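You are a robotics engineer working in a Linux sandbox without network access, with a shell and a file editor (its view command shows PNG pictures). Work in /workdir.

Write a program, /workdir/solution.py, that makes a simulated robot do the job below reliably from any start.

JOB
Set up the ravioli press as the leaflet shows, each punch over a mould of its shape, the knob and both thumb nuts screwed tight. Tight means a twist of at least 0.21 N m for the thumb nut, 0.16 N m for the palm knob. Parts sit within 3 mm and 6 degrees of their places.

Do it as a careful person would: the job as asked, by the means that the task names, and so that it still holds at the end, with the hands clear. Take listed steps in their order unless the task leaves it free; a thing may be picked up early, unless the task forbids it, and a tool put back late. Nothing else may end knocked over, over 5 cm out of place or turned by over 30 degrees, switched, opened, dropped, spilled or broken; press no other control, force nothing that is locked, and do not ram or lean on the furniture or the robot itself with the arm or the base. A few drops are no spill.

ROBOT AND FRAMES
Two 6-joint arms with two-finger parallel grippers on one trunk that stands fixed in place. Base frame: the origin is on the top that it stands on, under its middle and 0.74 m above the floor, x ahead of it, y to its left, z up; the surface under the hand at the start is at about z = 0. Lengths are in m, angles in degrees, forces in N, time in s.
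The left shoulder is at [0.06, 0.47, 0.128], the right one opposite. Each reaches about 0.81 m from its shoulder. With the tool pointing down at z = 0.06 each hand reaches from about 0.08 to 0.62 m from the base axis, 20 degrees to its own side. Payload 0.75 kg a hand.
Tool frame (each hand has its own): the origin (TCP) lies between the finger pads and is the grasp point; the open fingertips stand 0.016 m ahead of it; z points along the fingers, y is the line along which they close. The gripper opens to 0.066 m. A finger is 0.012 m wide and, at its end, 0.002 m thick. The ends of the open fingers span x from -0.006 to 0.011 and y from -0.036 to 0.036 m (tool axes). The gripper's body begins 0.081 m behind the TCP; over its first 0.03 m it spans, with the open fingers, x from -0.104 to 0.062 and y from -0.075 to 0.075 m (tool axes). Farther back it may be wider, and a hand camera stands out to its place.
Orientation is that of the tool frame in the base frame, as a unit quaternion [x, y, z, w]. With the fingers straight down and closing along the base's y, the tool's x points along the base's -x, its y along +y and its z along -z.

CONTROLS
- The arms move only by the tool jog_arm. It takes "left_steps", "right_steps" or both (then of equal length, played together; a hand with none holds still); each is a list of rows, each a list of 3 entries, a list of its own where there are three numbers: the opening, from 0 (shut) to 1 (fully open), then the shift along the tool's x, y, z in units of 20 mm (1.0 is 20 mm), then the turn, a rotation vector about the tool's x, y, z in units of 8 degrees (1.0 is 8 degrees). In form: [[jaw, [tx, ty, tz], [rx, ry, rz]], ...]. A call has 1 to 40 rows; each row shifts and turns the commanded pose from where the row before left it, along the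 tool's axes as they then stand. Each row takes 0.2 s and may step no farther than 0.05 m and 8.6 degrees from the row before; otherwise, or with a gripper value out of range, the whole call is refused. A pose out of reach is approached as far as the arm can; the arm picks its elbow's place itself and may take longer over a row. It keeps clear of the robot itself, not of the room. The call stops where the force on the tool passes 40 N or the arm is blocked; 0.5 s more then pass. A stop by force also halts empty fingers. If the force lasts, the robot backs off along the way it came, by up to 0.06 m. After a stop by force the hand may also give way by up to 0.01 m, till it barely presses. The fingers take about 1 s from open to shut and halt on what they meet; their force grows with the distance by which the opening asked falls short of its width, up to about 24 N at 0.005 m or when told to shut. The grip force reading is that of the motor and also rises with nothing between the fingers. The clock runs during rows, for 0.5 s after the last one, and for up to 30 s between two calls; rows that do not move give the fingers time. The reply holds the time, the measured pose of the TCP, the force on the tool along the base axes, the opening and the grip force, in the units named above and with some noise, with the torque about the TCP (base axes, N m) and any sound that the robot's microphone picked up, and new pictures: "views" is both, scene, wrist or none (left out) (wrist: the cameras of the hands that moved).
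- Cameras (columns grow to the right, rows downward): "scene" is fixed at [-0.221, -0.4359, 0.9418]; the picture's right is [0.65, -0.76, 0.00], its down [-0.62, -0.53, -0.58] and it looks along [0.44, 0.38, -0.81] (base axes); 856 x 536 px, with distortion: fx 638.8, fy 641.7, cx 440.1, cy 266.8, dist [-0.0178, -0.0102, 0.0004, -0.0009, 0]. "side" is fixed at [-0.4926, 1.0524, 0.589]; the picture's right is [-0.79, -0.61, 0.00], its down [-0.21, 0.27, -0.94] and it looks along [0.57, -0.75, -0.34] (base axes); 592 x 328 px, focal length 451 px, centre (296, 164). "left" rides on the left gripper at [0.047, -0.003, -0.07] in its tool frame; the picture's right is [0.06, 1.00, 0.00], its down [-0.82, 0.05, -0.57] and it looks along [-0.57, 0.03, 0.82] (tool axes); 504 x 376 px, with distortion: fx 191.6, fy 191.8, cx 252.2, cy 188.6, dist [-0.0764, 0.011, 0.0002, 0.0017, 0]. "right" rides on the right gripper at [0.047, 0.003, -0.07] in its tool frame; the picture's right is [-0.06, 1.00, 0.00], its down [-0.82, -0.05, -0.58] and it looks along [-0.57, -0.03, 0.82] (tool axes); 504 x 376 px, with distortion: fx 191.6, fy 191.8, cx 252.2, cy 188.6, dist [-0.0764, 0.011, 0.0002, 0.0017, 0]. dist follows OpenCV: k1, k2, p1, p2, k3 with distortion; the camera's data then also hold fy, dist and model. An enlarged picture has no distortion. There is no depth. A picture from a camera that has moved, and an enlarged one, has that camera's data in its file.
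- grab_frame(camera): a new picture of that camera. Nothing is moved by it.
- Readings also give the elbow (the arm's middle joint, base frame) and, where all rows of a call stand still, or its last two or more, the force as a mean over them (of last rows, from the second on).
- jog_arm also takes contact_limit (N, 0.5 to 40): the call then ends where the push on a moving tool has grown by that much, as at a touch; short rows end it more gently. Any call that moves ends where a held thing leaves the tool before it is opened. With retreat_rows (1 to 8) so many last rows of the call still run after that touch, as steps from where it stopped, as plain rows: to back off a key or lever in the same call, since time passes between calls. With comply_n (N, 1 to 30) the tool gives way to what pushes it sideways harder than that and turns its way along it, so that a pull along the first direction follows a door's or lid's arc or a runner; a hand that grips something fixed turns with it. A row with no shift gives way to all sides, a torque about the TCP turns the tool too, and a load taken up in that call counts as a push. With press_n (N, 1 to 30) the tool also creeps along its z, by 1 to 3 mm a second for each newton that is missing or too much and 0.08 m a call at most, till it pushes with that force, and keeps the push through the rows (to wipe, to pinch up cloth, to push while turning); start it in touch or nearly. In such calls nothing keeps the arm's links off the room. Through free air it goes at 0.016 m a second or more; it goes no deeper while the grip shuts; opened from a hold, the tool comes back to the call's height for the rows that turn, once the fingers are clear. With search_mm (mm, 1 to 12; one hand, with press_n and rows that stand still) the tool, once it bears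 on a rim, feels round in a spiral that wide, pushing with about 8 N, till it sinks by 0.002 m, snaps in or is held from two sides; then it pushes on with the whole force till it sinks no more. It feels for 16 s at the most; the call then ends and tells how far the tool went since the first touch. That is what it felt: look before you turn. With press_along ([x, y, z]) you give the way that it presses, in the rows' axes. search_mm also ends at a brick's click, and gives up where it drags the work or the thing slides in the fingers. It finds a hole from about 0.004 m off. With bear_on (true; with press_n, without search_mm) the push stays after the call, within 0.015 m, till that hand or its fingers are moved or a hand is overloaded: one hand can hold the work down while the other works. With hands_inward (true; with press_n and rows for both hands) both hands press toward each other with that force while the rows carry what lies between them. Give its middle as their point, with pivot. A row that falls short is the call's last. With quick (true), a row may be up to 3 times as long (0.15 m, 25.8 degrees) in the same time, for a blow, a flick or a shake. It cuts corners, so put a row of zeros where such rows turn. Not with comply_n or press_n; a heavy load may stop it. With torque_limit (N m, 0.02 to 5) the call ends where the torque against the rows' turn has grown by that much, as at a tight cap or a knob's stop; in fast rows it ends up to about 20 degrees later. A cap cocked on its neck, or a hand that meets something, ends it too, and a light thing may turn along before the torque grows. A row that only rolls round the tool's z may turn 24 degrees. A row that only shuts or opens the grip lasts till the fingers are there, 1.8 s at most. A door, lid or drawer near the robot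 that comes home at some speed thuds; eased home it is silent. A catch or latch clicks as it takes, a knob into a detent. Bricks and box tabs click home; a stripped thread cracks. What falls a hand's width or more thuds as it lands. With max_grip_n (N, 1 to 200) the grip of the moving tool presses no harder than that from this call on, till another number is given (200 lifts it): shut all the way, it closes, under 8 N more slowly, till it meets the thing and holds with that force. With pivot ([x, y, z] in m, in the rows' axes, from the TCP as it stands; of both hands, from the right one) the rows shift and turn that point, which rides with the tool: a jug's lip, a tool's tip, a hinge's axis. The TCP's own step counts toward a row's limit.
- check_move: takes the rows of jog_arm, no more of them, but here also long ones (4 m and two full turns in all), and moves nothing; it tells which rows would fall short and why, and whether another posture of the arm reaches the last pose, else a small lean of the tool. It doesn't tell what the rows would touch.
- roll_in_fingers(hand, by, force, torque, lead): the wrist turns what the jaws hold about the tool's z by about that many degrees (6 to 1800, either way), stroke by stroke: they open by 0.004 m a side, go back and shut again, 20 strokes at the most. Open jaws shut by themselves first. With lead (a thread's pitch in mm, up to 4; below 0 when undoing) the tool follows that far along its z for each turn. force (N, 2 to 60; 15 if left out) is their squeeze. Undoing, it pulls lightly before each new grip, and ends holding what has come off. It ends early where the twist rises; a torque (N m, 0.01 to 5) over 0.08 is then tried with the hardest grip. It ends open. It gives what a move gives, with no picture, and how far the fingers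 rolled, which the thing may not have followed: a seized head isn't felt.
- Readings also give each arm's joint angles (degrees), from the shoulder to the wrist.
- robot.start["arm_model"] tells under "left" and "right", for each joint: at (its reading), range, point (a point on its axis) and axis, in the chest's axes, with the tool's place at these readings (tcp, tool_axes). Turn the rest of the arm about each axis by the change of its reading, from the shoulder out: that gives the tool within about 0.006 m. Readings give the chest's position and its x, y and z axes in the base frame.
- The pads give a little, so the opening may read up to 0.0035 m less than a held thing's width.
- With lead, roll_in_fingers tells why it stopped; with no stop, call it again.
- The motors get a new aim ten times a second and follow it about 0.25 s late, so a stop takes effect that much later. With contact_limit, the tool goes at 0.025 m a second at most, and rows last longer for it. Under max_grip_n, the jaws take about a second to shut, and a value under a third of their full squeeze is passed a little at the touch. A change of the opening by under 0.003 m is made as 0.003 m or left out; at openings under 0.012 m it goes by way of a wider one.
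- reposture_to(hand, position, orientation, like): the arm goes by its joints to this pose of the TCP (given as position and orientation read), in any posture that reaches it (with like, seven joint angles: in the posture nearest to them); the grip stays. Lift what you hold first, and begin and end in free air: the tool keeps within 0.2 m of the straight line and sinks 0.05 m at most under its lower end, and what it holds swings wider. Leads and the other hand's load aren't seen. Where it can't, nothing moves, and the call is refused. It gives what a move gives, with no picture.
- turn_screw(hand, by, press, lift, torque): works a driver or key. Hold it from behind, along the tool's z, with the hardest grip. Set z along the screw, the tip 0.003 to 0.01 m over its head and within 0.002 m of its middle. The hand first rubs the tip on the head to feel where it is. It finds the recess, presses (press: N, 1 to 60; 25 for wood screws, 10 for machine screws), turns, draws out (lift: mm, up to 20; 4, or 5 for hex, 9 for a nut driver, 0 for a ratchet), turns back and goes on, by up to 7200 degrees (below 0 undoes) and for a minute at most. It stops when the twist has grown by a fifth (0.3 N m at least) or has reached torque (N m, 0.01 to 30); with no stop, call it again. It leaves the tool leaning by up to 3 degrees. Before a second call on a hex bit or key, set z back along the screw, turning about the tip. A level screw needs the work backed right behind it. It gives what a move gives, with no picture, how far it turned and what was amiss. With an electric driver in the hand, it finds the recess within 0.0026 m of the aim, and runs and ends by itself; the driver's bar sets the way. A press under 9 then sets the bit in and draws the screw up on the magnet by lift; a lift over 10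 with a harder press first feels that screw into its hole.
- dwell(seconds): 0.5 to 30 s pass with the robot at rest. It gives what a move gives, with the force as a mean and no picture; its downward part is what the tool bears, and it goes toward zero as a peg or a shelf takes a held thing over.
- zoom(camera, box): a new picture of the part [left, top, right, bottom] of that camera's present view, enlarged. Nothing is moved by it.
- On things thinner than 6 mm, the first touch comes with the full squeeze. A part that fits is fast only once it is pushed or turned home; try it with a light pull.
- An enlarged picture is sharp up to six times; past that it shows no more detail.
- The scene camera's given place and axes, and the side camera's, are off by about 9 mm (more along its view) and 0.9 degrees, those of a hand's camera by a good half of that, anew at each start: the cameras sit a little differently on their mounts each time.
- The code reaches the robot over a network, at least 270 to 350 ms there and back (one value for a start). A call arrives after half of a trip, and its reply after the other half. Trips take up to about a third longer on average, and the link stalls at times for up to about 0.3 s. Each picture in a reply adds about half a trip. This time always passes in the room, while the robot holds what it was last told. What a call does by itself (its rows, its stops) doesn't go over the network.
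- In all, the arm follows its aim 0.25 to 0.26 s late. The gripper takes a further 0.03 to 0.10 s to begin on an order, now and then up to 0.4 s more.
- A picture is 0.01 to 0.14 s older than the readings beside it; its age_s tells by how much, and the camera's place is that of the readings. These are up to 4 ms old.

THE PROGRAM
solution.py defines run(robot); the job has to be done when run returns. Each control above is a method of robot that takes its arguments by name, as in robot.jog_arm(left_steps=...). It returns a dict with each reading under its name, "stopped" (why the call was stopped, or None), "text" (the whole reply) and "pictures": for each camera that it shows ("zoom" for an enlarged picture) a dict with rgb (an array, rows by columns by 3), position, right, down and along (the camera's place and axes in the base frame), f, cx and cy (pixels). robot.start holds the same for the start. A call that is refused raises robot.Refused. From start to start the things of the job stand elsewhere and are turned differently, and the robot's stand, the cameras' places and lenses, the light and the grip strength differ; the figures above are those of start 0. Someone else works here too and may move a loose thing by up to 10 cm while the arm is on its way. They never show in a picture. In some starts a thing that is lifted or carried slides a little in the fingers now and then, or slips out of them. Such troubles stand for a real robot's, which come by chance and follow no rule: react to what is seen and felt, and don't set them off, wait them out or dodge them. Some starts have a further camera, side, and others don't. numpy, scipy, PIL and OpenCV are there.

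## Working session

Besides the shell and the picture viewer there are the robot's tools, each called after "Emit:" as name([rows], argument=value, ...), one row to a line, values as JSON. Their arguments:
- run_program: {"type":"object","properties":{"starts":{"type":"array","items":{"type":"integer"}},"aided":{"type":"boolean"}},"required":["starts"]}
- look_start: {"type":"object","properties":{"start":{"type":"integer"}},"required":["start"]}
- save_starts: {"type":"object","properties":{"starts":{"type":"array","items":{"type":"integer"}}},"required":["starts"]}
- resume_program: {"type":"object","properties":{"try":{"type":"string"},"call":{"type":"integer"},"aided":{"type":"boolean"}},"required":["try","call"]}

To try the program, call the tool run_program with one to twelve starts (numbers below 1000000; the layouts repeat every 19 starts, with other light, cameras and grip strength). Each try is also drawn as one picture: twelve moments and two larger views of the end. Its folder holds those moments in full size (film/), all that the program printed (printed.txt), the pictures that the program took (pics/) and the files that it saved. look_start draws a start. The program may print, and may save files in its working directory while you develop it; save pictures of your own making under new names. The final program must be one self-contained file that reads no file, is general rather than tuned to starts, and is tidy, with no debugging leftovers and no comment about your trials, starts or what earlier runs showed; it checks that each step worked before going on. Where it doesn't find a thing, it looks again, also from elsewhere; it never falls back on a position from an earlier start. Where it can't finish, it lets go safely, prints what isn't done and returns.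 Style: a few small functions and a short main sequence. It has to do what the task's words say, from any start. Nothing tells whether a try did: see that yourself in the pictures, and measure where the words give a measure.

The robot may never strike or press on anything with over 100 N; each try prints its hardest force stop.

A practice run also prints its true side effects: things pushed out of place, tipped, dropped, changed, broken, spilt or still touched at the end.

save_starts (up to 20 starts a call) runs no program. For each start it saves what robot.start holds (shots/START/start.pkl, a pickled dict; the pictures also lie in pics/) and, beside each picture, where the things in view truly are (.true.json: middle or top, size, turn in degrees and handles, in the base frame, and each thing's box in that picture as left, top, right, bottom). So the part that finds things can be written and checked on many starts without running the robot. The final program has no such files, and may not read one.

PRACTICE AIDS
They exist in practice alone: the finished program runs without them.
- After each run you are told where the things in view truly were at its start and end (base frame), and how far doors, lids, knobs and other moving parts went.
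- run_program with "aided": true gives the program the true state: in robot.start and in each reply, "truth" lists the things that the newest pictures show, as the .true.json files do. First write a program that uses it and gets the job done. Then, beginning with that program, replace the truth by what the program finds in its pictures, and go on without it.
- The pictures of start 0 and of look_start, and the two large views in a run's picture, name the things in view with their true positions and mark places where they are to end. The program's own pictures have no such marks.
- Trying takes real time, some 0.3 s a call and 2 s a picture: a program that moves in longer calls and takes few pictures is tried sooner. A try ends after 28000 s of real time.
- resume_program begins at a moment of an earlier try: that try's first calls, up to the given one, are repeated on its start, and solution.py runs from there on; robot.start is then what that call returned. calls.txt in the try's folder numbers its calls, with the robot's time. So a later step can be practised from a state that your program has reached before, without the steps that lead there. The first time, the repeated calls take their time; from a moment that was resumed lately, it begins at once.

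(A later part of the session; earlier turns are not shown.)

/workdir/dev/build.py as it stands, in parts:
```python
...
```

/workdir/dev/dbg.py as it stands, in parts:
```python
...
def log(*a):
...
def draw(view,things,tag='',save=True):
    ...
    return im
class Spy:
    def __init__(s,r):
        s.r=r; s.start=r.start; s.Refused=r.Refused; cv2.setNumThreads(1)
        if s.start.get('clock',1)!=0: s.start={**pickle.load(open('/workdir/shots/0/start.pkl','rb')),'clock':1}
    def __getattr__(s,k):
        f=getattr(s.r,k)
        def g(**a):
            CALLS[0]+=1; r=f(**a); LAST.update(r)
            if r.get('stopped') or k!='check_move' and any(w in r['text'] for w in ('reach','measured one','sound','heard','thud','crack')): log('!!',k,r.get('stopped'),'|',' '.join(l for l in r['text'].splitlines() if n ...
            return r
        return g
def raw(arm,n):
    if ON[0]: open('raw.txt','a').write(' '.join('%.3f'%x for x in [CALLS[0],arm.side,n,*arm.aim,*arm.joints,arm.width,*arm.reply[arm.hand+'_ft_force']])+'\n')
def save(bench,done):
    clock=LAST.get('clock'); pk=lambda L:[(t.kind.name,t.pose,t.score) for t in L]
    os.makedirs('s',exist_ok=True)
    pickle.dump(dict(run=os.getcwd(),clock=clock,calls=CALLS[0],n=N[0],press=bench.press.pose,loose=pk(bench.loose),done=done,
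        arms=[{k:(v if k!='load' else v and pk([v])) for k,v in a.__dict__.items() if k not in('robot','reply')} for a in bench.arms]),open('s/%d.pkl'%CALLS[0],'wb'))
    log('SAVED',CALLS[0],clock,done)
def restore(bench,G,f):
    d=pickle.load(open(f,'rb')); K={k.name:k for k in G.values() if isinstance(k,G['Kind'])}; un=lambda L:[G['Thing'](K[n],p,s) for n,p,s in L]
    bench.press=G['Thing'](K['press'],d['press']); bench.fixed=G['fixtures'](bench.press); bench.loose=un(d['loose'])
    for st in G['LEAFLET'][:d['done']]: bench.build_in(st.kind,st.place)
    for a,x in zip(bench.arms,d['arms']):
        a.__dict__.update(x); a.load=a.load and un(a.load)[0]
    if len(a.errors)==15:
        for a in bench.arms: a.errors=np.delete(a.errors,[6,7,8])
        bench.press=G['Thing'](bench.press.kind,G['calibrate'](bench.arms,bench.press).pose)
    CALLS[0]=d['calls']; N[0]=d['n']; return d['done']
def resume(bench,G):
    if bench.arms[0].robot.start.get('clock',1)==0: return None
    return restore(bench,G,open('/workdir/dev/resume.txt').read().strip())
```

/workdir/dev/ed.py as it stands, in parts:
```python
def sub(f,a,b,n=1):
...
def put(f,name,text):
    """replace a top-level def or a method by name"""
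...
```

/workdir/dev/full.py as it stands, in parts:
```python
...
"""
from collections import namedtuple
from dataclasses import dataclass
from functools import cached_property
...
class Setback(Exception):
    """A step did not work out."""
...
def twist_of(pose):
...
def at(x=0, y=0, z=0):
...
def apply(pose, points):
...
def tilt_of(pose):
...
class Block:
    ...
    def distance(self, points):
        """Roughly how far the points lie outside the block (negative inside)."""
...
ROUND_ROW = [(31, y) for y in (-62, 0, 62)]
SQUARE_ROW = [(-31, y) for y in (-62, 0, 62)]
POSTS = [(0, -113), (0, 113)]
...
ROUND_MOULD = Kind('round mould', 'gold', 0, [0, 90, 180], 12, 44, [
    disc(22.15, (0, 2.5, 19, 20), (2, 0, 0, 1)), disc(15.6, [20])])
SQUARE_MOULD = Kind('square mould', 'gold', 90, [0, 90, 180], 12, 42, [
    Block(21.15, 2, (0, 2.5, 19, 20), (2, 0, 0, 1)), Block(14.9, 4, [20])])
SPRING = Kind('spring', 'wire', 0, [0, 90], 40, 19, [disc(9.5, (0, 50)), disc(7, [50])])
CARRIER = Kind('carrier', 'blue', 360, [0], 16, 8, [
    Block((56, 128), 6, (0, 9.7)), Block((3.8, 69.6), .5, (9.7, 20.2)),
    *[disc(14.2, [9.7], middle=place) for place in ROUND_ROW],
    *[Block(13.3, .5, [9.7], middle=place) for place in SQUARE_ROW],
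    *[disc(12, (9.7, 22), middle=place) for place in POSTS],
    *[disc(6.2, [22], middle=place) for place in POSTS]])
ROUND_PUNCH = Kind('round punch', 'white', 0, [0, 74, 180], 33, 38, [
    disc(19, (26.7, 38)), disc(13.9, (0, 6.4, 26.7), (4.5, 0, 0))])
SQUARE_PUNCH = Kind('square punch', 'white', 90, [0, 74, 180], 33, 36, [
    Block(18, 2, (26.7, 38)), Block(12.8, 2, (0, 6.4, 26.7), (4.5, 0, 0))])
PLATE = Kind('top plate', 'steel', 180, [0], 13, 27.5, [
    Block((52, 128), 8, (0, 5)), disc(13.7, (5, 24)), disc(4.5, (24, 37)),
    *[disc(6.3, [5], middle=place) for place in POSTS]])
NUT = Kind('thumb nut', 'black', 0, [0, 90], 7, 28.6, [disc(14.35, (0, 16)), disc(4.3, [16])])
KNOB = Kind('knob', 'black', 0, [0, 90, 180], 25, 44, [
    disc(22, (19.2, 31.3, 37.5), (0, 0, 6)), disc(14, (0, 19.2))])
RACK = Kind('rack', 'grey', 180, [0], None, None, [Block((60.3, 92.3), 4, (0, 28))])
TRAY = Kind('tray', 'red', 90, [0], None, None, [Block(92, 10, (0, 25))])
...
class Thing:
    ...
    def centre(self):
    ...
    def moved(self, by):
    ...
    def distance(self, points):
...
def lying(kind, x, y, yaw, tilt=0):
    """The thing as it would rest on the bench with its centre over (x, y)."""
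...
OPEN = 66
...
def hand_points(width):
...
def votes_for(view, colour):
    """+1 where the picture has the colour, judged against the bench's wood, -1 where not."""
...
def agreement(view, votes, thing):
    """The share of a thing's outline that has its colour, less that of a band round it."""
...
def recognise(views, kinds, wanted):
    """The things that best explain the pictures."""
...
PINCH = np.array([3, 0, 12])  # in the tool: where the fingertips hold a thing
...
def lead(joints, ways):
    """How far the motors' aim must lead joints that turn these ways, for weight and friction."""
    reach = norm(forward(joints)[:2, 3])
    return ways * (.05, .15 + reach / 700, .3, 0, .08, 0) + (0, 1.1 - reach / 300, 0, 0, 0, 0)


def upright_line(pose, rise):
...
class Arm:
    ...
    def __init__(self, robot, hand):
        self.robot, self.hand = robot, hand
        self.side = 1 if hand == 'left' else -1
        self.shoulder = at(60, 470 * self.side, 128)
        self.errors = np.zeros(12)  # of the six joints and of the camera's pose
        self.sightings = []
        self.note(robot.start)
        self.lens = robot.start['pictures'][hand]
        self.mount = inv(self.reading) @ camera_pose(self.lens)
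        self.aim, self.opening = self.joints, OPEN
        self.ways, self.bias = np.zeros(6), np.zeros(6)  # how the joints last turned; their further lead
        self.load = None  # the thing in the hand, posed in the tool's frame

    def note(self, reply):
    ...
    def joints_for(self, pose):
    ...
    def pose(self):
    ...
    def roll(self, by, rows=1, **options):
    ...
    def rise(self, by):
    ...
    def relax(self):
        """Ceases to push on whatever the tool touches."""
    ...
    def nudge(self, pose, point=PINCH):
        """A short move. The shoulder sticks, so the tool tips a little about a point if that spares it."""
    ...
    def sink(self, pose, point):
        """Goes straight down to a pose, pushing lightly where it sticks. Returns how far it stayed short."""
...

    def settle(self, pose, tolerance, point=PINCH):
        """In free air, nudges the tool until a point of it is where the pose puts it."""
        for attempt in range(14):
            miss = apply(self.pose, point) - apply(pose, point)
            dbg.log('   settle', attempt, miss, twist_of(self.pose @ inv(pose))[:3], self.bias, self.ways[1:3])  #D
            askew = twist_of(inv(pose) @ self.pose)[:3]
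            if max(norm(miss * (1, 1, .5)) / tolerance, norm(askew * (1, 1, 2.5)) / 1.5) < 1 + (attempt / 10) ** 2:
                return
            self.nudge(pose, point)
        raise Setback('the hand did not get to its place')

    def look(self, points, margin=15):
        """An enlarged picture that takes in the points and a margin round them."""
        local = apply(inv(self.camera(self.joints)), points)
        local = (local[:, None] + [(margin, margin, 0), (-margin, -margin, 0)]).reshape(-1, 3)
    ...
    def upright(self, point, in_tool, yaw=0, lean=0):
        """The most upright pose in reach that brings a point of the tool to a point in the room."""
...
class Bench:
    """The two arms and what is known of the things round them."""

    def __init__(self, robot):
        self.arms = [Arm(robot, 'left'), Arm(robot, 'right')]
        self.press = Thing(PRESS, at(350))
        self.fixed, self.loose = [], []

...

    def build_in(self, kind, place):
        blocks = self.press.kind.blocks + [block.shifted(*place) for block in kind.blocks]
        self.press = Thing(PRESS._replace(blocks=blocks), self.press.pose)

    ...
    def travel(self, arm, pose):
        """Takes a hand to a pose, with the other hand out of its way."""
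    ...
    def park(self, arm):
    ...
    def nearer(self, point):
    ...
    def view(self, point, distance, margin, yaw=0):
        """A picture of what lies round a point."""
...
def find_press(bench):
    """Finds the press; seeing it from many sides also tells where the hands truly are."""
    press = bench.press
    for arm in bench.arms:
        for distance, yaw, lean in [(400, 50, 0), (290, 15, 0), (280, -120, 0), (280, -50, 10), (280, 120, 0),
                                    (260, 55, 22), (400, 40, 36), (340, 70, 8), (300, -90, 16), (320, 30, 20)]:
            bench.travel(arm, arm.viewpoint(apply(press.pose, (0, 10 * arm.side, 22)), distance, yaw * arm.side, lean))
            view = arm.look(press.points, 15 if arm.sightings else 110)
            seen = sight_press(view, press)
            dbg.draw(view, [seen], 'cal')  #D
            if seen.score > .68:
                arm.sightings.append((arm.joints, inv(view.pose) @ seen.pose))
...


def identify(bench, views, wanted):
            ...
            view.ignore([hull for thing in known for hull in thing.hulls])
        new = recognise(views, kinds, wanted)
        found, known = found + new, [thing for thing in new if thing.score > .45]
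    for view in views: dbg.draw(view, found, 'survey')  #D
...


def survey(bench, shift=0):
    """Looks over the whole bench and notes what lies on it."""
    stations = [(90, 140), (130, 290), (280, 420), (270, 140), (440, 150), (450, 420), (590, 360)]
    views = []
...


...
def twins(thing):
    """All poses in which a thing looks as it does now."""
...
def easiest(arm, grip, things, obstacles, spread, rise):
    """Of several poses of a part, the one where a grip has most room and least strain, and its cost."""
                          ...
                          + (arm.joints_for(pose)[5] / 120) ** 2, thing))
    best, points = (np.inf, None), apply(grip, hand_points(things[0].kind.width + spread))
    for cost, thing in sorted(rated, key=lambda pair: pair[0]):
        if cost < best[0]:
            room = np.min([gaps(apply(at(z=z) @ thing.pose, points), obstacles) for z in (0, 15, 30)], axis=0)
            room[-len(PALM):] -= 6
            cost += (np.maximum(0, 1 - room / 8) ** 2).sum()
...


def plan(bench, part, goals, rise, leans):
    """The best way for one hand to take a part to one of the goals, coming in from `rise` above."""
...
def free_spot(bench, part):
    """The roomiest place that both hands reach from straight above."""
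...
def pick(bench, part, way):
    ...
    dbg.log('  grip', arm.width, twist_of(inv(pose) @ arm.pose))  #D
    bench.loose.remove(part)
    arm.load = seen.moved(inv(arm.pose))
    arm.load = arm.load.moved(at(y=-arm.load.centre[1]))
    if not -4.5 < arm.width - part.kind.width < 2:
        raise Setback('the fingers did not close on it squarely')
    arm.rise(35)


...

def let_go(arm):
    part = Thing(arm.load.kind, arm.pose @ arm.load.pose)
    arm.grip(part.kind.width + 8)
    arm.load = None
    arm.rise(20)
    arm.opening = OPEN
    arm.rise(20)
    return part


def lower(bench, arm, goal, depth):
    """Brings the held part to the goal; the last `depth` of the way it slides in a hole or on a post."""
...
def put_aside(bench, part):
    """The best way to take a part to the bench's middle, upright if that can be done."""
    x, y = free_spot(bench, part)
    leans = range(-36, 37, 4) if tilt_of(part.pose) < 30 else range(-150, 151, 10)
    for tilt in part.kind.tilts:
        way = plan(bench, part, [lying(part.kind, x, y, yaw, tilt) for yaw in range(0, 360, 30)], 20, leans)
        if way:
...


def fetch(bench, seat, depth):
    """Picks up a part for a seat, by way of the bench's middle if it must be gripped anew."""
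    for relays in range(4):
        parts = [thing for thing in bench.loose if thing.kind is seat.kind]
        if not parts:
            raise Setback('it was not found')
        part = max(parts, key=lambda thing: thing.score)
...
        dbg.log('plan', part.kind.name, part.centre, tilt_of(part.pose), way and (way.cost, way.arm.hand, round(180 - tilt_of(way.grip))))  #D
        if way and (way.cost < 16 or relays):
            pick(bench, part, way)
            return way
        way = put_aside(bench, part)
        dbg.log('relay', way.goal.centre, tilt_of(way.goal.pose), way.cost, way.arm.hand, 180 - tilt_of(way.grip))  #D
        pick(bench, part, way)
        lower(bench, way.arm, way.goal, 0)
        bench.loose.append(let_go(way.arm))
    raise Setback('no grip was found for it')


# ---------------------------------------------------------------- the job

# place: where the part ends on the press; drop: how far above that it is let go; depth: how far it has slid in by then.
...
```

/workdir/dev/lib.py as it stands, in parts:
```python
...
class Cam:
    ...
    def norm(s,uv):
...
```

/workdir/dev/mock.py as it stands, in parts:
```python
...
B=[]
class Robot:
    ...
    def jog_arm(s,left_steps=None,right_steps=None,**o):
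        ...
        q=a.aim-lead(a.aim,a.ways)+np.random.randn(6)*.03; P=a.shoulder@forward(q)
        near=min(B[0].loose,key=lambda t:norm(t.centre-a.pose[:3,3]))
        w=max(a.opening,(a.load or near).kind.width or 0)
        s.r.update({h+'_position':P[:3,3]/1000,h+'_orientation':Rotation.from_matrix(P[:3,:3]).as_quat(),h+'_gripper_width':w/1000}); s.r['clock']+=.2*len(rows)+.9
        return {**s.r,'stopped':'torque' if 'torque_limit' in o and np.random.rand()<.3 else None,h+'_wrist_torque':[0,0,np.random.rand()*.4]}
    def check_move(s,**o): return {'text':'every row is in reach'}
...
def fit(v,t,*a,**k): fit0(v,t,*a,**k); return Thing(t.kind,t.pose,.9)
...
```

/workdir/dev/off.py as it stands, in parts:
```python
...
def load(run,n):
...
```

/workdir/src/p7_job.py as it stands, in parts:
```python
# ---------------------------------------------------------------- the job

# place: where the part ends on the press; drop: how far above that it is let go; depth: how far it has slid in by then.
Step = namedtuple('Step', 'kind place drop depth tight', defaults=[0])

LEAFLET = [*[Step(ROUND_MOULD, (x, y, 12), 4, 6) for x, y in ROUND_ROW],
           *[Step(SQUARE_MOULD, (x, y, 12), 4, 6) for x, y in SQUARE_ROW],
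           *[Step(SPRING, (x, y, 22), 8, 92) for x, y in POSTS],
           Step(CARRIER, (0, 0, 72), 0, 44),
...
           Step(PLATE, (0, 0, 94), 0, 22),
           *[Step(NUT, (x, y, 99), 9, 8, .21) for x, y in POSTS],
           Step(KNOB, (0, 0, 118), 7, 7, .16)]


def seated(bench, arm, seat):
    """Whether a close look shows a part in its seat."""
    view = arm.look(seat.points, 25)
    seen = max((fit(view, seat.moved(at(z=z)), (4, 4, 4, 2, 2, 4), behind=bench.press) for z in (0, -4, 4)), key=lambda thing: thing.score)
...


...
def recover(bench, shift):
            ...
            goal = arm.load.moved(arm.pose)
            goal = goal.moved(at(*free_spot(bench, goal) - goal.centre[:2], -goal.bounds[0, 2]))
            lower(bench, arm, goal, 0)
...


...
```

View /workdir/runs/019_start69/film.png

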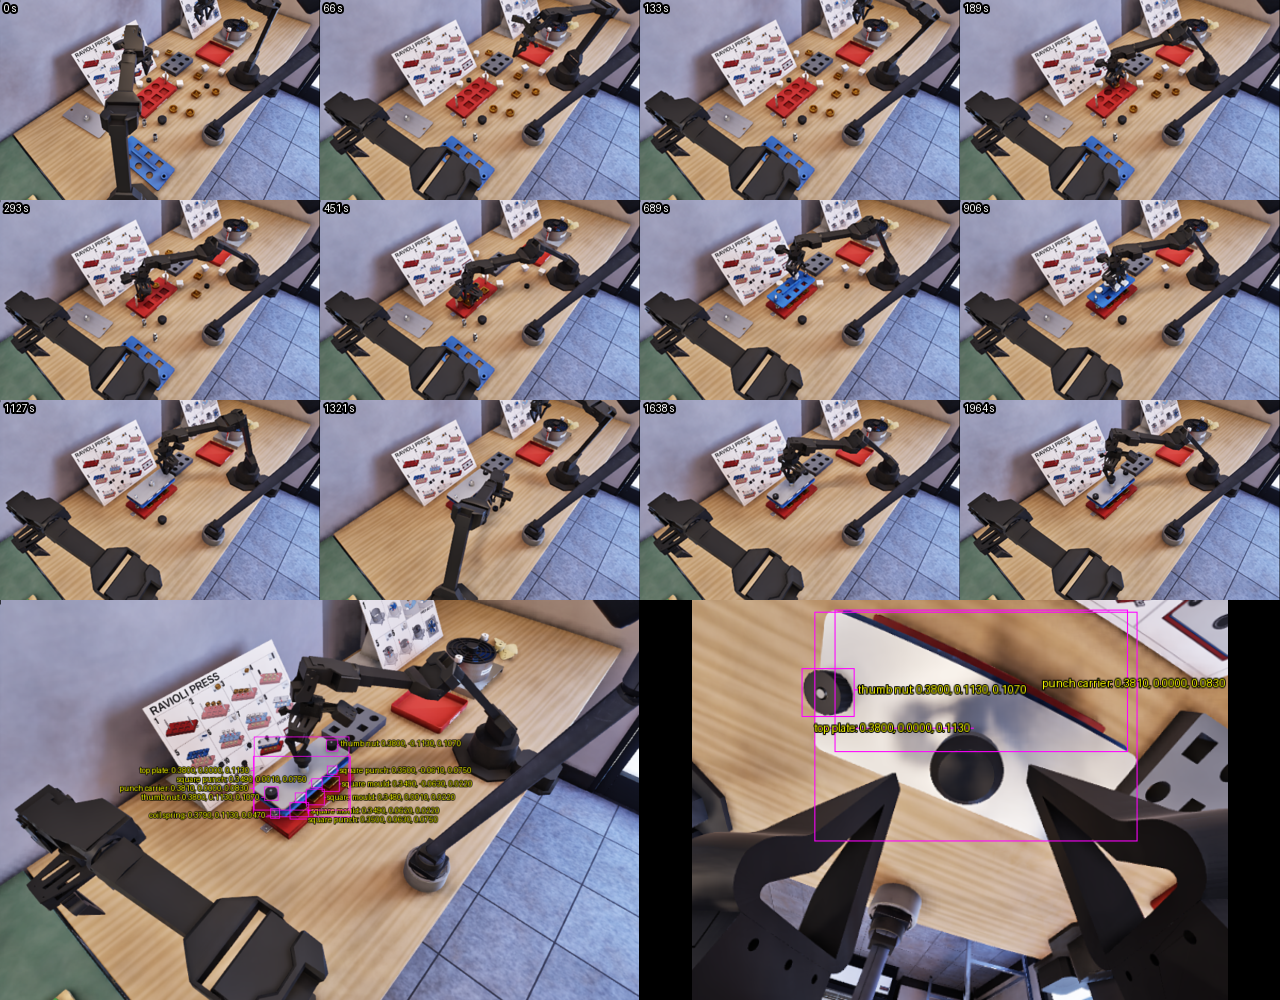

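```bash
cd /workdir; grep -h '!!' runs/019_start69/log.txt | head -2 | cut -c1-700; grep -rhiE 'thud|crack|sound|microphone' runs/*/log.txt runs/*/printed.txt | head -5 | cut -c1-300; python - <<'EOF'
import pickle
d=pickle.load(open('/workdir/shots/0/start.pkl','rb')); print(list(d)); print(d['text'][-300:])
EOF
python dev/sm.py runs/019_start69 752 775 'xx' | cut -c1-150;  python dev/sm.py runs/019_start69 854 871 'xx' | cut -c1-150; wc -l runs/019_start69/calls.txt
```

```text
[609 908s] !! jog_arm stopped in row 11 (right hand): the torque grew by the amount asked; the commanded pose is now the measured one | right joints allow a turn about the tool's z of: [260.0, -80.0] stopped in row 11 (right hand): the torque grew by the amount asked; the commanded pose is now the measured one
[717 1144s] !! jog_arm stopped in row 9 (left hand): the torque grew by the amount asked; the commanded pose is now the measured one | left joints allow a turn about the tool's z of: [270.0, -70.0] stopped in row 9 (left hand): the torque grew by the amount asked; the commanded pose is now the measured one
['stopped', 'text', 'clock', 'left_position', 'left_orientation', 'left_ft_force', 'left_wrist_torque', 'left_gripper_width', 'left_gripper_force', 'left_joint angles', 'left_elbow', 'right_position', 'right_orientation', 'right_ft_force', 'right_wrist_torque', 'right_gripper_width', 'right_gripper_force', 'right_joint angles', 'right_elbow', 'chest position', 'chest axes', 'pictures', 'arm_model']
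 -0.4]
right_wrist_torque: [-0.04, -0.03, -0.02]
right_gripper_width: 0.0659
right_gripper_force: 0.1
right_joint angles: [-0.1, -3.2, 0.0, 84.1, 0.1, 99.9, -0.2]
right_elbow: [0.103, -0.47, 0.4309]
chest position: [0.0002, 0.0, 0.1279]
chest axes: [[1.0, 0.0, 0.0], [0.0, 1.0, 0.0], [0.0, 0.0, 1.0]]
752 sink 0.94 0 [0.1 0.2 1.1] [0.1 -0.0 0.2] 0.20
753 sink -1 0.24 [0.6 0.7 -0.3] [0.1 -0.1 -0.1] -0.20
757 travel right 190.00 [375.1 -2.9 190.0 ] [55.1 53.6 21.1 2.9 95.8 -152.3]
758 settle 0 [3.2 1.4 1.8] [0.4 -0.4 -0.3] [0.0 -0.6 1.0 -0.7 -0.8 1.7] [1.0 -1.0]
759 settle 1 [-0.3 -2.0 0.9] [-0.9 0.5 -0.3 ] [0.1 -1.2 1.9 -0.7 -1.0 1.6 ] [1.0 1.0]
760 settle 2 [0.2 -0.5 -4.0 ] [-1.0 0.5 -0.0] [0.2 -1.9 2.8 -0.6 -1.7 1.5] [1.0 1.0]
760 settle 0 [0.3 -0.3 41.1] [3.2 -2.3 0.0 ] [0.2 -1.9 2.8 -0.6 -1.7 1.5] [1.0 1.0]
761 settle 1 [-1.2 -1.0 7.7] [0.7 -0.5 -0.1] [0.1 -1.9 2.4 -0.5 -1.5 1.5 ] [1.0 1.0]
762 settle 2 [-0.1 0.9 -5.3] [0.6 -0.6 -0.1] [0.1 -0.5 1.6 -0.5 -1.2 1.4] [1.0 1.0]
763 settle 3 [-0.0 1.9 1.3 ] [0.8 -0.5 0.1] [-0.0 -0.7 1.2 -0.4 -0.8 1.3] [1.0 -1.0]
764 settle 4 [-1.5 -0.3 -7.2] [-0.4 0.1 0.4] [-0.1 -1.2 2.0 -0.4 -1.1 1.3] [1.0 1.0]
765 settle 5 [0.1 0.9 5.4] [0.7 -0.5 -0.1] [-0.2 -1.5 1.5 -0.4 -1.0 1.4] [1.0 -1.0]
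766 settle 6 [0.1 -0.6 -6.6] [-0.3 0.0 -0.2] [-0.3 -1.3 1.9 -0.3 -1.2 1.4] [1.0 1.0]
767 settle 7 [0.5 -0.4 5.5] [0.6 -0.3 0.0] [-0.3 -1.7 1.6 -0.2 -1.0 1.3] [1.0 -1.0]
768 settle 8 [0.9 0.6 -2.8] [0.4 -0.1 0.3] [-0.2 -1.2 1.7 -0.3 -1.1 1.3] [1.0 1.0]
769 settle 9 [0.5 -0.1 1.9] [0.4 -0.1 -0.1 ] [-0.1 -1.5 1.7 -0.4 -1.0 1.5] [1.0 -1.0]
772 STROKE 146.98 0.05 39.60 [375.4 -2.2 142.9]
774 settle 0 [-0.1 0.9 -8.0] [-0.4 0.1 1.0] [-0.1 -1.5 1.7 -0.4 -1.0 1.5] [1.0 -1.0]
775 settle 1 [-0.7 -0.1 5.9] [0.1 0.0 0.1] [-0.2 -2.3 1.6 -0.4 -0.9 1.2] [1.0 -1.0]
854 DRAW -103.12 -102.18 0.03 40.70 [375.0 -2.4 145.2]
856 settle 0 [0.1 -0.6 -7.7] [-1.0 0.8 0.2] [-0.1 0.6 -0.1 0.0 0.1 0.1] [0.0 1.0]
857 settle 1 [1.1 -0.9 2.2] [-0.6 0.1 0.2] [-0.1 -0.1 -0.3 -0.0 0.1 0.2 ] [0.0 -1.0]
858 settle 2 [0.3 -0.4 -4.4] [-0.9 0.5 -0.1] [0.0 0.2 -0.3 0.1 0.1 0.3] [0.0 1.0]
859 settle 3 [0.1 0.3 12.1] [0.3 -0.0 0.1 ] [0.0 -0.0 -0.6 0.1 0.3 0.3] [0.0 -1.0]
860 settle 4 [-0.2 -1.4 -9.3] [-1.2 0.9 -0.0] [0.1 0.3 0.5 0.1 -0.2 0.4] [0.0 1.0]
861 settle 5 [0.2 0.0 10.4] [0.2 -0.0 0.0] [0.1 0.0 -0.3 0.0 0.1 0.4] [0.0 -1.0]
862 settle 6 [-0.5 -0.2 -6.0] [-1.1 0.7 -0.1] [0.1 0.5 0.4 0.0 -0.2 0.4] [0.0 1.0]
863 settle 7 [-1.1 0.4 9.7] [-0.1 0.1 0.1 ] [0.1 -0.2 0.5 0.0 -0.3 0.3] [0.0 -1.0]
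864 settle 8 [-1.7 -0.5 -9.2] [-1.4 0.9 -0.0] [0.0 0.2 1.2 0.0 -0.7 0.3] [0.0 1.0]
865 settle 9 [-0.2 1.0 11.2] [0.3 -0.1 0.3] [-0.1 -0.2 0.5 0.0 -0.5 0.3] [0.0 -1.0]
866 settle 10 [0.2 -0.8 -7.4] [-1.1 0.7 -0.1] [-0.1 0.3 1.3 -0.0 -0.7 0.4 ] [0.0 1.0]
867 settle 11 [0.3 -1.2 5.1] [-0.6 0.1 -0.1] [-0.1 0.0 0.8 -0.0 -0.5 0.4] [0.0 -1.0]
868 settle 12 [-0.7 -0.5 -2.5] [-0.8 0.8 -0.1] [-0.1 0.2 1.1 0.1 -0.7 0.3] [0.0 1.0]
871 STROKE 147.12 0.15 38.90 [375.5 -2.9 137.3]
953 runs/019_start69/calls.txt
```

```bash
cd /workdir; awk '$1>=854 && $1<=872 {printf "%d n=%d aim %.2f %.2f %.2f | q %.2f %.2f %.2f | d %.2f %.2f %.2f w %.1f F %.1f %.1f %.1f\n",$1,$3,$5,$6,$8,$11,$12,$14,$5-$11,$6-$12,$8-$14,$16,$17,$18,$19}' runs/019_start69/raw.txt; echo; awk '$1>=743 && $1<=770 {printf "%d n=%d aim %.2f %.2f %.2f | q %.2f %.2f %.2f | d %.2f %.2f %.2f w %.1f F %.1f %.1f %.1f\n",$1,$3,$5,$6,$8,$11,$12,$14,$5-$11,$6-$12,$8-$14,$16,$17,$18,$19}' runs/019_start69/raw.txt
```

```text
854 n=1 aim 57.90 21.39 96.57 | q 58.61 20.23 97.23 | d -0.72 1.16 -0.66 w 40.7 F 0.6 2.8 1.0
855 n=2 aim 57.90 21.39 96.57 | q 58.58 20.29 97.21 | d -0.69 1.10 -0.64 w 59.6 F -0.8 -0.7 -1.0
856 n=3 aim 57.90 21.39 96.57 | q 58.74 21.49 96.55 | d -0.85 -0.10 0.02 w 59.6 F -0.7 -0.3 -2.7
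857 n=5 aim 57.90 19.42 97.73 | q 58.50 20.05 97.48 | d -0.61 -0.62 0.25 w 59.6 F -6.5 -9.3 -8.3
858 n=5 aim 57.90 20.47 97.25 | q 58.72 20.91 96.89 | d -0.82 -0.44 0.36 w 59.6 F 14.0 20.2 5.8
859 n=5 aim 57.90 19.20 97.89 | q 58.40 18.34 98.50 | d -0.50 0.87 -0.61 w 59.6 F -10.2 -15.9 -7.8
860 n=5 aim 57.90 21.44 96.77 | q 58.65 21.97 96.39 | d -0.75 -0.53 0.37 w 59.6 F 11.0 15.8 3.0
861 n=5 aim 57.89 19.59 97.63 | q 58.21 19.02 98.08 | d -0.32 0.58 -0.45 w 59.6 F -10.6 -15.4 -7.6
862 n=5 aim 57.90 21.73 96.48 | q 58.86 20.94 96.96 | d -0.96 0.78 -0.47 w 59.6 F 7.2 9.8 3.8
863 n=5 aim 57.90 19.96 97.53 | q 58.51 18.57 98.54 | d -0.62 1.38 -1.01 w 59.6 F -11.3 -16.0 -8.2
864 n=5 aim 57.89 21.95 96.44 | q 58.85 21.57 96.75 | d -0.96 0.39 -0.31 w 59.6 F 12.7 18.6 5.4
865 n=5 aim 57.89 20.05 97.35 | q 58.35 18.61 98.19 | d -0.46 1.44 -0.84 w 59.6 F -7.2 -9.4 -5.1
866 n=5 aim 57.89 22.32 96.20 | q 58.69 21.54 96.54 | d -0.79 0.78 -0.33 w 59.6 F -0.5 -0.3 -1.4
867 n=5 aim 57.89 20.62 97.09 | q 58.44 19.60 97.98 | d -0.55 1.02 -0.89 w 59.6 F -9.9 -14.7 -7.0
868 n=5 aim 57.89 22.00 96.31 | q 58.73 20.51 97.37 | d -0.84 1.50 -1.06 w 59.6 F -10.8 -14.1 -7.0
870 n=2 aim 57.89 22.00 96.31 | q 58.57 21.25 96.72 | d -0.68 0.76 -0.41 w 39.2 F -13.6 -17.0 -8.8
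871 n=40 aim 57.89 22.00 96.31 | q 58.53 21.90 96.05 | d -0.64 0.11 0.26 w 38.9 F -12.3 -16.4 -8.8
872 n=2 aim 57.89 22.00 96.31 | q 58.45 20.98 96.94 | d -0.56 1.02 -0.63 w 59.6 F -11.1 -15.6 -7.0

745 n=5 aim 44.38 35.94 83.38 | q 47.32 33.92 84.79 | d -2.94 2.02 -1.41 w 42.2 F 14.1 19.7 6.2
746 n=5 aim 44.38 36.38 83.23 | q 46.69 35.52 83.71 | d -2.31 0.86 -0.47 w 42.2 F 8.7 12.6 3.0
747 n=5 aim 44.38 38.28 81.51 | q 46.66 36.88 82.43 | d -2.28 1.40 -0.92 w 42.2 F 6.2 8.5 0.1
748 n=5 aim 44.38 38.51 81.36 | q 46.76 37.45 82.16 | d -2.38 1.05 -0.80 w 42.2 F 13.4 18.9 5.4
749 n=5 aim 44.38 37.56 81.71 | q 46.71 36.95 82.30 | d -2.34 0.61 -0.59 w 42.2 F -0.7 -0.5 -5.3
750 n=5 aim 44.38 38.29 81.66 | q 46.71 36.93 82.53 | d -2.33 1.37 -0.87 w 42.2 F 2.4 2.3 -3.4
751 n=5 aim 44.38 38.40 81.38 | q 46.67 37.00 82.44 | d -2.29 1.40 -1.06 w 42.2 F 10.1 13.7 4.8
752 n=5 aim 44.37 40.26 79.72 | q 46.69 38.84 80.70 | d -2.31 1.41 -0.98 w 42.2 F 5.7 9.1 0.2
753 n=5 aim 44.38 40.63 79.42 | q 46.71 39.08 80.33 | d -2.34 1.55 -0.91 w 42.2 F 7.2 12.5 -0.2
754 n=1 aim 45.34 40.07 79.50 | q 46.69 39.12 80.31 | d -1.35 0.95 -0.81 w 42.2 F -1.8 -1.3 -4.7
755 n=2 aim 45.34 40.07 79.50 | q 46.69 39.12 80.31 | d -1.35 0.95 -0.81 w 52.2 F -2.4 -2.7 -3.5
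756 n=7 aim 46.95 34.79 83.91 | q 46.89 34.68 84.23 | d 0.06 0.11 -0.32 w 52.2 F -12.1 -15.8 -8.7
757 n=7 aim 47.80 29.15 88.38 | q 48.07 28.27 89.07 | d -0.27 0.88 -0.69 w 65.9 F -13.1 -18.6 -9.0
758 n=21 aim 53.22 21.78 95.03 | q 54.29 19.59 96.05 | d -1.06 2.19 -1.02 w 65.9 F 4.6 6.3 6.0
759 n=5 aim 53.23 22.03 95.85 | q 54.93 18.39 98.23 | d -1.70 3.65 -2.38 w 65.9 F -14.4 -18.8 -8.9
760 n=5 aim 53.23 21.68 95.89 | q 54.98 19.26 97.30 | d -1.76 2.43 -1.42 w 65.9 F -8.5 -12.2 -8.2
761 n=5 aim 55.65 25.22 93.94 | q 55.97 23.76 94.91 | d -0.32 1.46 -0.98 w 65.9 F -0.7 -2.9 1.6
762 n=5 aim 55.65 27.21 92.06 | q 56.13 25.97 92.62 | d -0.48 1.24 -0.56 w 65.9 F 5.4 6.7 6.2
763 n=5 aim 55.65 25.88 92.83 | q 56.70 23.65 94.22 | d -1.05 2.23 -1.38 w 65.9 F -13.5 -19.9 -7.6
764 n=5 aim 55.65 26.18 93.39 | q 56.99 24.69 94.19 | d -1.34 1.50 -0.80 w 65.9 F 9.2 14.3 5.9
765 n=5 aim 55.65 24.54 93.98 | q 56.81 22.64 95.19 | d -1.16 1.90 -1.22 w 65.9 F -12.9 -18.3 -6.9
766 n=5 aim 55.65 25.90 93.40 | q 57.17 24.24 94.36 | d -1.52 1.66 -0.97 w 65.9 F 8.0 11.8 3.3
767 n=5 aim 55.65 24.27 94.25 | q 56.71 22.81 95.31 | d -1.06 1.46 -1.06 w 65.9 F -11.6 -17.1 -8.2
768 n=5 aim 55.65 25.86 93.31 | q 57.01 23.84 94.23 | d -1.36 2.02 -0.92 w 65.9 F 7.4 11.9 6.1
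769 n=5 aim 55.65 24.70 94.06 | q 56.96 23.03 95.08 | d -1.30 1.67 -1.03 w 65.9 F 4.1 5.7 3.4
```

```bash
cd /workdir; cat > /tmp/a.py <<'EOF'
import numpy as np,glob
np.set_printoptions(precision=2,suppress=True,linewidth=200)
R=[]
for f in glob.glob('runs/01[69]*/raw.txt'):
    A=np.loadtxt(f)
    for a,b in zip(A,A[1:]):
        if a[1]==b[1] and b[2]==5 and a[2]==5:
            da=b[3:9]-a[3:9]; dq=b[9:15]-a[9:15]
            if abs(da[1])<.1 and abs(da[2])>.7: R.append([b[11],da[2],dq[2],dq[1],b[14],b[10]])
R=np.array(R)
for lo,hi in [(10,20),(20,23),(23,27),(27,32),(32,40),(40,55),(55,80),(80,160)]:
    r=R[(R[:,0]>lo)&(R[:,0]<=hi)]
    X=np.c_[r[:,1],np.sign(r[:,1])]
    c=np.linalg.lstsq(X,r[:,2:4],rcond=None)[0]
    print(lo,hi,len(r),'elbow',c[:,0],'shoulder',c[:,1],(r[:,2:4]-X@c).std(0),'mean|da|',abs(r[:,1]).mean().round(1))
EOF
python /tmp/a.py
```

```text
10 20 5 elbow [0.48 1.74] shoulder [ 0.22 -0.  ] [0.37 0.07] mean|da| 1.7
20 23 20 elbow [0.97 0.09] shoulder [ 0.15 -0.05] [0.58 0.19] mean|da| 1.5
23 27 59 elbow [ 1.15 -0.2 ] shoulder [-0.04  0.04] [0.54 0.18] mean|da| 1.1
27 32 61 elbow [0.6  0.39] shoulder [ 0.06 -0.08] [0.59 0.17] mean|da| 1.5
32 40 66 elbow [ 1.18 -0.53] shoulder [-0.03  0.01] [0.38 0.17] mean|da| 1.5
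40 55 68 elbow [ 0.97 -0.29] shoulder [ 0.03 -0.06] [0.38 0.17] mean|da| 1.4
55 80 97 elbow [ 1.06 -0.4 ] shoulder [ 0.05 -0.11] [0.41 0.16] mean|da| 1.5
80 160 36 elbow [ 1.08 -0.31] shoulder [ 0.07 -0.06] [0.28 0.09] mean|da| 1.2
```

```bash
cd /workdir; cat > /tmp/e3.py <<'EOF'
import sys; sys.path.insert(0,'/workdir/dev')
from ed import *
put(4,'settle','''
    def settle(self, pose, tolerance, point=PINCH):
        """In free air, nudges the tool until a point of it is where the pose puts it."""
        miss = np.zeros(3)
        for attempt in range(14):
            before, miss = miss, apply(self.pose, point) - apply(pose, point)
            dbg.log('   settle', attempt, miss, twist_of(self.pose @ inv(pose))[:3], self.bias, self.ways[1:3])  #D
            askew = twist_of(inv(pose) @ self.pose)[:3]
            if max(norm(miss * (1, 1, .5)) / tolerance, norm(askew * (1, 1, 2.5)) / 1.5) < 1 + (attempt / 10) ** 2:
                return
            swinging = miss @ before < -.5 * before @ before
            self.nudge(at(*miss * .4 * swinging) @ pose, point)
        raise Setback('the hand did not get to its place')
''')
sub(4,'''        self.load = None  # the thing in the hand, posed in the tool's frame
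''','''        self.load = self.source = None  # the thing in the hand, posed in the tool's frame; where it lay
''')
sub(1,"from dataclasses","from contextlib import suppress\nfrom dataclasses")
sub(1,"from collections import namedtuple","from collections import Counter, namedtuple")
sub(5,'''    def __init__(self, robot):
        self.arms''','''    def __init__(self, robot, parts):
        self.wanted = Counter(kind.name for kind in [*parts, RACK, TRAY])
        self.arms''')
sub(5,'''    def build_in(self, kind, place):
''','''    def build_in(self, kind, place):
        self.wanted[kind.name] -= 1
''')
sub(5,'''        new = recognise(views, kinds, wanted)
''','''        new = []
        for thing in recognise(views, kinds, wanted):
            if thing.score > .5 or sum(other.kind is thing.kind for other in new) < bench.wanted[thing.kind.name]:
                new.append(thing)
''')
put(6,'free_spot','''
def free_places(bench, part, tilt=0):
    """The ways to lay a part at the roomiest spot that both hands reach from straight above."""
    spots, others = np.mgrid[150:281:10, -70:71:10, 10:11].reshape(3, -1).T, bench.others(part)
    room = np.min([thing.distance(spots) for thing in others], axis=0)
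    x, y, _ = spots[np.argmax(np.minimum(room, 75) - norm(spots - (230, 0, 10), axis=1) / 20)]
    places = [lying(part.kind, x, y, yaw, tilt) for yaw in range(0, 360, 30)]
    return [place for place in places if all(place.distance(thing.points).min() > 8 for thing in others)]
''')
sub(6,'''    x, y = free_spot(bench, part)
''','')
sub(6,"[lying(part.kind, x, y, yaw, tilt) for yaw in range(0, 360, 30)], 20, leans)","free_places(bench, part, tilt), 20, leans)")
sub(6,'''            return way
    raise Setback('no hand can get at it')
''','''            return way
    return None
''')
sub(6,"    best, points = (np.inf, None), apply(grip, hand_points(things[0].kind.width + spread))\n","    best = np.inf, None\n")
sub(6,'''        if cost < best[0]:
            room =''','''        if cost < best[0]:
            points = apply(grip, hand_points(thing.kind.width + spread))
            room =''')
put(6,'fetch','''
def fetch(bench, seat, depth):
    """Picks up a part for a seat, by way of the bench's middle if it must be gripped anew."""
    for relays in range(4):
        parts = [thing for thing in bench.loose if thing.kind is seat.kind]
        if not parts:
            raise Setback('it was not found')
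        part = max(parts, key=lambda thing: thing.score)
        way = tilt_of(part.pose) < 30 and plan(bench, part, twins(seat), depth + 28, range(-36, 37, 4))
        dbg.log('plan', part.kind.name, part.centre, tilt_of(part.pose), way and (way.cost, way.arm.hand, round(180 - tilt_of(way.grip))))  #D
        relay = None if way and (way.cost < 16 or relays) else put_aside(bench, part)
        if not (relay or way):
            break
        if not relay:
            pick(bench, part, way)
            return way
        dbg.log('relay', relay.goal.centre, tilt_of(relay.goal.pose), relay.cost, relay.arm.hand, 180 - tilt_of(relay.grip))  #D
        pick(bench, part, relay)
        lower(bench, relay.arm, relay.goal, 0)
        bench.loose.append(let_go(relay.arm))
    raise Setback('no hand can get at it')
''')
sub(6,'''    bench.loose.remove(part)
    arm.load = seen.moved(inv(arm.pose))
    arm.load = arm.load.moved(at(y=-arm.load.centre[1]))
    if not -4.5 < arm.width - part.kind.width < 2:
        raise Setback('the fingers did not close on it squarely')
''','''    if not -5.5 < arm.width - part.kind.width < 2:
        raise Setback('the fingers did not close on it squarely')
    bench.loose.remove(part)
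    held = seen.moved(inv(arm.pose))
    arm.load, arm.source = held.moved(at(y=-held.centre[1])), seen
''')
s=open('/workdir/src/p7_job.py').read()
s=s[:s.index('def seated')]+'''def inspect(bench, view, seat):
    """How a picture shows a part at or just over its seat; None if it shows none there."""
    seen = max((fit(view, seat.moved(at(z=z)), (4, 4, 4, 2, 2, 4), behind=bench.press) for z in (0, -3, 4, 8)),
               key=lambda thing: thing.score - norm(thing.centre - seat.centre) / 100)
    dbg.draw(view, [seen], 'seat'); dbg.log('SEAT', view.n, seat.kind.name, seen.score, twist_of(inv(seat.pose) @ seen.pose), agreement(view, votes_for(view, seat.kind.colour), seen))  #D
    return seen if seen.score > .5 else None


def sits(part, seat, proud=0):
    """Whether a part is in its seat, or at most `proud` over it."""
    if not part:
        return False
    off = twist_of(inv(seat.pose) @ part.pose)
    return norm(off[:2]) < 5 + proud and norm(off[3:5]) < 3.5 and abs(off[5]) < 3 + proud


def run_down(arm, opening):
    """One long stroke. Tells whether it met resistance."""
    met = False
    try:
        arm.roll(300, 60, torque_limit=.16)
    except Setback:
        met = True
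    dbg.log('STROKE', met, arm.joints[5], arm.torque, arm.width, arm.pose[:3, 3])  #D
    arm.grip(opening)
    if met:  # only now has the wrist come to rest at its aim
        arm.aim = np.r_[arm.aim[:5], arm.joints[5]]
    return met


def draw_up(arm, opening, torque):
    """A short stroke in small steps. Tells whether it reached the torque."""
    for _ in range(10):
        arm.roll(2)
        dbg.log('DRAW', arm.joints[5], arm.aim[5], arm.torque, arm.width, arm.pose[:3, 3])  #D
        reached = arm.torque > torque
        if reached:
            break
    arm.grip(opening)
    return reached


def screw(bench, seat, tight):
    """Turns a nut or the knob down its thread, stroke by stroke, until it is tight."""
    arm, hold, opening = bench.nearer(seat.centre), max(20, seat.kind.pinch + 2), seat.kind.width + 16
    start, above = (arm.upright(apply(seat.pose, (0, 0, hold + z)), (0, 0, 0), 150) for z in (0, 45))
    bench.travel(arm, above)
    arm.settle(above, 3)
    for _ in range(18):
        arm.settle(start, 1.3, (0, 0, 0))
        dbg.draw(arm.look(seat.points, 25), [], 'roll')  #D
        arm.grip(0)
        if arm.width < seat.kind.width - 8:
            raise Setback('it is no longer on its thread')
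        if run_down(arm, opening):
            arm.roll(arm.joints_for(start)[5] - arm.aim[5])
            arm.settle(start, 1.3, (0, 0, 0))
            arm.grip(0)
            if draw_up(arm, opening, tight + WRIST_FRICTION):
                break
        arm.roll(arm.joints_for(start)[5] - arm.aim[5])
    else:
        raise Setback('it did not come tight')
    arm.opening = OPEN
    arm.nudge(above)
    if not sits(inspect(bench, arm.look(seat.points, 25), seat), seat):
        raise Setback('it is tight but not down')


def put_in(bench, step, seat):
    way = fetch(bench, seat.moved(at(z=step.drop)), step.depth)
    lower(bench, way.arm, way.goal, step.depth)
    let_go(way.arm)
    if not sits(inspect(bench, way.arm.look(seat.points, 25), seat), seat, step.proud):
        raise Setback('it does not sit in its place')


def free_hands(bench):
    """Sets down what a hand still holds, however it hangs in the fingers, and opens them."""
    for arm in bench.arms:
        arm.bias = np.zeros(6)
        arm.relax()
        if arm.load and arm.width > 2:
            grip, foot = inv(arm.load.pose), arm.load.pose[:3, 3]
            goal = easiest(arm, grip, free_places(bench, arm.load), bench.others(), 6, 30)[1] or arm.source
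            bench.travel(arm, at(z=30) @ goal.pose @ grip)
            arm.sink(goal.pose @ grip, foot)
            let_go(arm)
        arm.load = None
        arm.grip(arm.width + 10)
        arm.rise(40)
        arm.opening = OPEN


def recover(bench, step, seat, attempt):
    """Takes stock after a setback. Tells whether the part is in its place after all."""
    free_hands(bench)
    for yaw in (70, -70):
        seen = inspect(bench, bench.view(seat.centre, 130 + seat.radius, 25 + seat.radius, yaw + 15 * attempt), seat)
        if sits(seen, seat, step.proud):
            return True
    survey(bench, 12 * attempt * (-1) ** attempt)
    if seen:
        bench.loose.append(Thing(step.kind, seen.pose))
    return False


def do_step(bench, step):
    seat = Thing(step.kind, bench.press.pose @ at(*step.place))
    for attempt in range(5):
        try:
            if not (attempt and recover(bench, step, seat, attempt)):
                put_in(bench, step, seat)
            if step.tight:
                screw(bench, seat, step.tight)
            return bench.build_in(step.kind, step.place)
        except Setback as setback:
            dbg.log('SETBACK', step.kind.name, setback); dbg.save(bench, LEAFLET.index(step), attempt + 1)  #D
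            print(f'{step.kind.name}: {setback}')
    raise Setback(f'the {step.kind.name} could not be fitted')


def run(robot):
    robot = dbg.Spy(robot)  #D
    bench, steps = Bench(robot, [step.kind for step in LEAFLET]), list(LEAFLET)
    try:
        done = dbg.resume(bench, globals()); steps = steps[done or 0:]  #D
        find_press(bench)
        survey(bench)
        while steps:
            dbg.save(bench, len(LEAFLET) - len(steps))  #D
            do_step(bench, steps[0])
            steps.pop(0)
        print('The press is set up.')
    except (Setback, robot.Refused) as trouble:
        print(f'Stopped, as {trouble}. Not done:', ', '.join(step.kind.name for step in steps))
    with suppress(Setback, robot.Refused):
        free_hands(bench)
    for arm in bench.arms:
        with suppress(Setback, robot.Refused):
            bench.park(arm)
    dbg.save(bench, len(LEAFLET) - len(steps))  #D
'''
head='''# ---------------------------------------------------------------- the job

# place: where the part ends on the press; drop: how far above that it is let go; depth: how far it
# has slid in by then; proud: how much higher it may then seem to sit; tight: its twist in N m.
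Step = namedtuple('Step', 'kind place drop depth proud tight', defaults=[0, 0])

LEAFLET = [*[Step(ROUND_MOULD, (x, y, 12), 4, 6) for x, y in ROUND_ROW],
           *[Step(SQUARE_MOULD, (x, y, 12), 4, 6) for x, y in SQUARE_ROW],
           *[Step(SPRING, (x, y, 22), 8, 92, proud=6) for x, y in POSTS],
           Step(CARRIER, (0, 0, 72), 0, 44),
           *[Step(ROUND_PUNCH, (x, y, 56), 1, 25) for x, y in ROUND_ROW],
           *[Step(SQUARE_PUNCH, (x, y, 56), 1, 25) for x, y in SQUARE_ROW],
           Step(PLATE, (0, 0, 94), 0, 22),
           *[Step(NUT, (x, y, 99), 9, 8, proud=8, tight=.21) for x, y in POSTS],
           Step(KNOB, (0, 0, 118), 7, 7, proud=8, tight=.16)]
WRIST_FRICTION = .2  # N m: the most that the wrist's torque reads too high


'''
open('/workdir/src/p7_job.py','w').write(head+s[s.index('def inspect'):])
sub(7,"    for attempt in range(5):\n","    for attempt in range(5):\n        if attempt < dbg.SKIP[0]: continue  #D\n        dbg.SKIP[0] = 0  #D\n")
sub(5,'''    press = bench.press
    for arm in bench.arms:
''','''    if dbg.RESUMED: return  #D
    press = bench.press
    for arm in bench.arms:
''')
sub(5,'''    stations = [''','''    if dbg.RESUMED and dbg.RESUMED.pop(): return  #D
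    stations = [''')
D='/workdir/dev/dbg.py'
sub(D,"N=[0];","SKIP=[0]; RESUMED=[]; N=[0];")
sub(D,"def save(bench,done):","def save(bench,done,attempt=0):")
sub(D,"done=done,","done=done,attempt=attempt,")
sub(D,"    log('SAVED',CALLS[0],clock,done)","    if not attempt: log('SAVED',CALLS[0],clock,done)")
sub(D,"    CALLS[0]=d['calls'];","    SKIP[0]=d.get('attempt',0); CALLS[0]=d['calls'];")
sub(D,"    return restore(bench,G,open","    RESUMED.append(1)\n    return restore(bench,G,open")
sub(D,"            return r\n","            new=[x for x in r if x not in KNOWN and 'allow a turn' not in x]\n            if new and k!='check_move': log('!!NEW',k,{x:r[x] for x in new})\n            return r\n")
sub(D,"class Spy:","KNOWN=set(['stopped','text','clock','chest position','chest axes','pictures','truth']+[h+'_'+k for h in('left','right') for k in('position','orientation','ft_force','wrist_torque','gripper_width','gripper_force','joint angles','elbow')])\nclass Spy:")
sub('/workdir/dev/mock.py',"np.random.rand()*.4","np.random.rand()*.5")
sub('/workdir/dev/mock.py',"near=min(B[0].loose,key=lambda t:norm(t.centre-a.pose[:3,3]))","near=min(B[0].loose+[Thing(s.kind,B[0].press.pose@at(*s.place)) for s in LEAFLET[-3:]],key=lambda t:norm(t.centre-a.pose[:3,3]))")
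EOF
python /tmp/e3.py; python dev/build.py final; python dev/build.py; time python dev/mock.py runs/015_start85/s/59.pkl; grep -c NEW /tmp/mock/log.txt
```

```text
1102 lines
unused {'run'}
1131 lines
[280 9s] relay [150. -50.  19.] 0.00 9.87 right 0.00
[476 18s] relay [230.   0.   8.] 0.00 9.10 right 0.00
The press is set up.
calls 568 clock 981.1999999999957
476
real	0m22.049s
user	0m21.934s
sys	0m0.222s
```

```bash
cd /workdir; cat > /tmp/e4.py <<'EOF'
import sys; sys.path.insert(0,'/workdir/dev')
from ed import *
put(7,'free_hands','''
def free_hands(bench):
    """Sets down what a hand still holds, however it hangs in the fingers, and opens them."""
    for arm in bench.arms:
        arm.bias = np.zeros(6)
        if arm.load and arm.width > 2:
            grip = inv(arm.load.pose)
            goal = easiest(arm, grip, free_places(bench, arm.load), bench.others(), 6, 30)[1] or arm.source
            bench.travel(arm, at(z=30) @ goal.pose @ grip)
            arm.sink(goal.pose @ grip, arm.load.pose[:3, 3])
        if arm.opening < OPEN:
            let_go(arm)
''')
put(6,'let_go','''
def let_go(arm):
    arm.grip(arm.width + 9)
    arm.load = None
    arm.rise(20)
    arm.opening = OPEN
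    arm.rise(20)
''')
sub(6,"        bench.loose.append(let_go(relay.arm))\n","        bench.loose.append(relay.arm.load.moved(relay.arm.pose))\n        let_go(relay.arm)\n")
EOF
python /tmp/e4.py; python dev/build.py; time python dev/mock.py runs/015_start85/s/59.pkl; df -h /workdir | tail -1
```

```text
1126 lines
[280 9s] relay [150. -50.  19.] 0.00 9.87 right 0.00
[473 18s] relay [230.   0.   8.] 0.00 9.10 right 0.00
The press is set up.
calls 573 clock 1005.2999999999957
/dev/vda        252G  3.5G   78G   5% /
real	0m21.930s
user	0m21.876s
sys	0m0.214s
```

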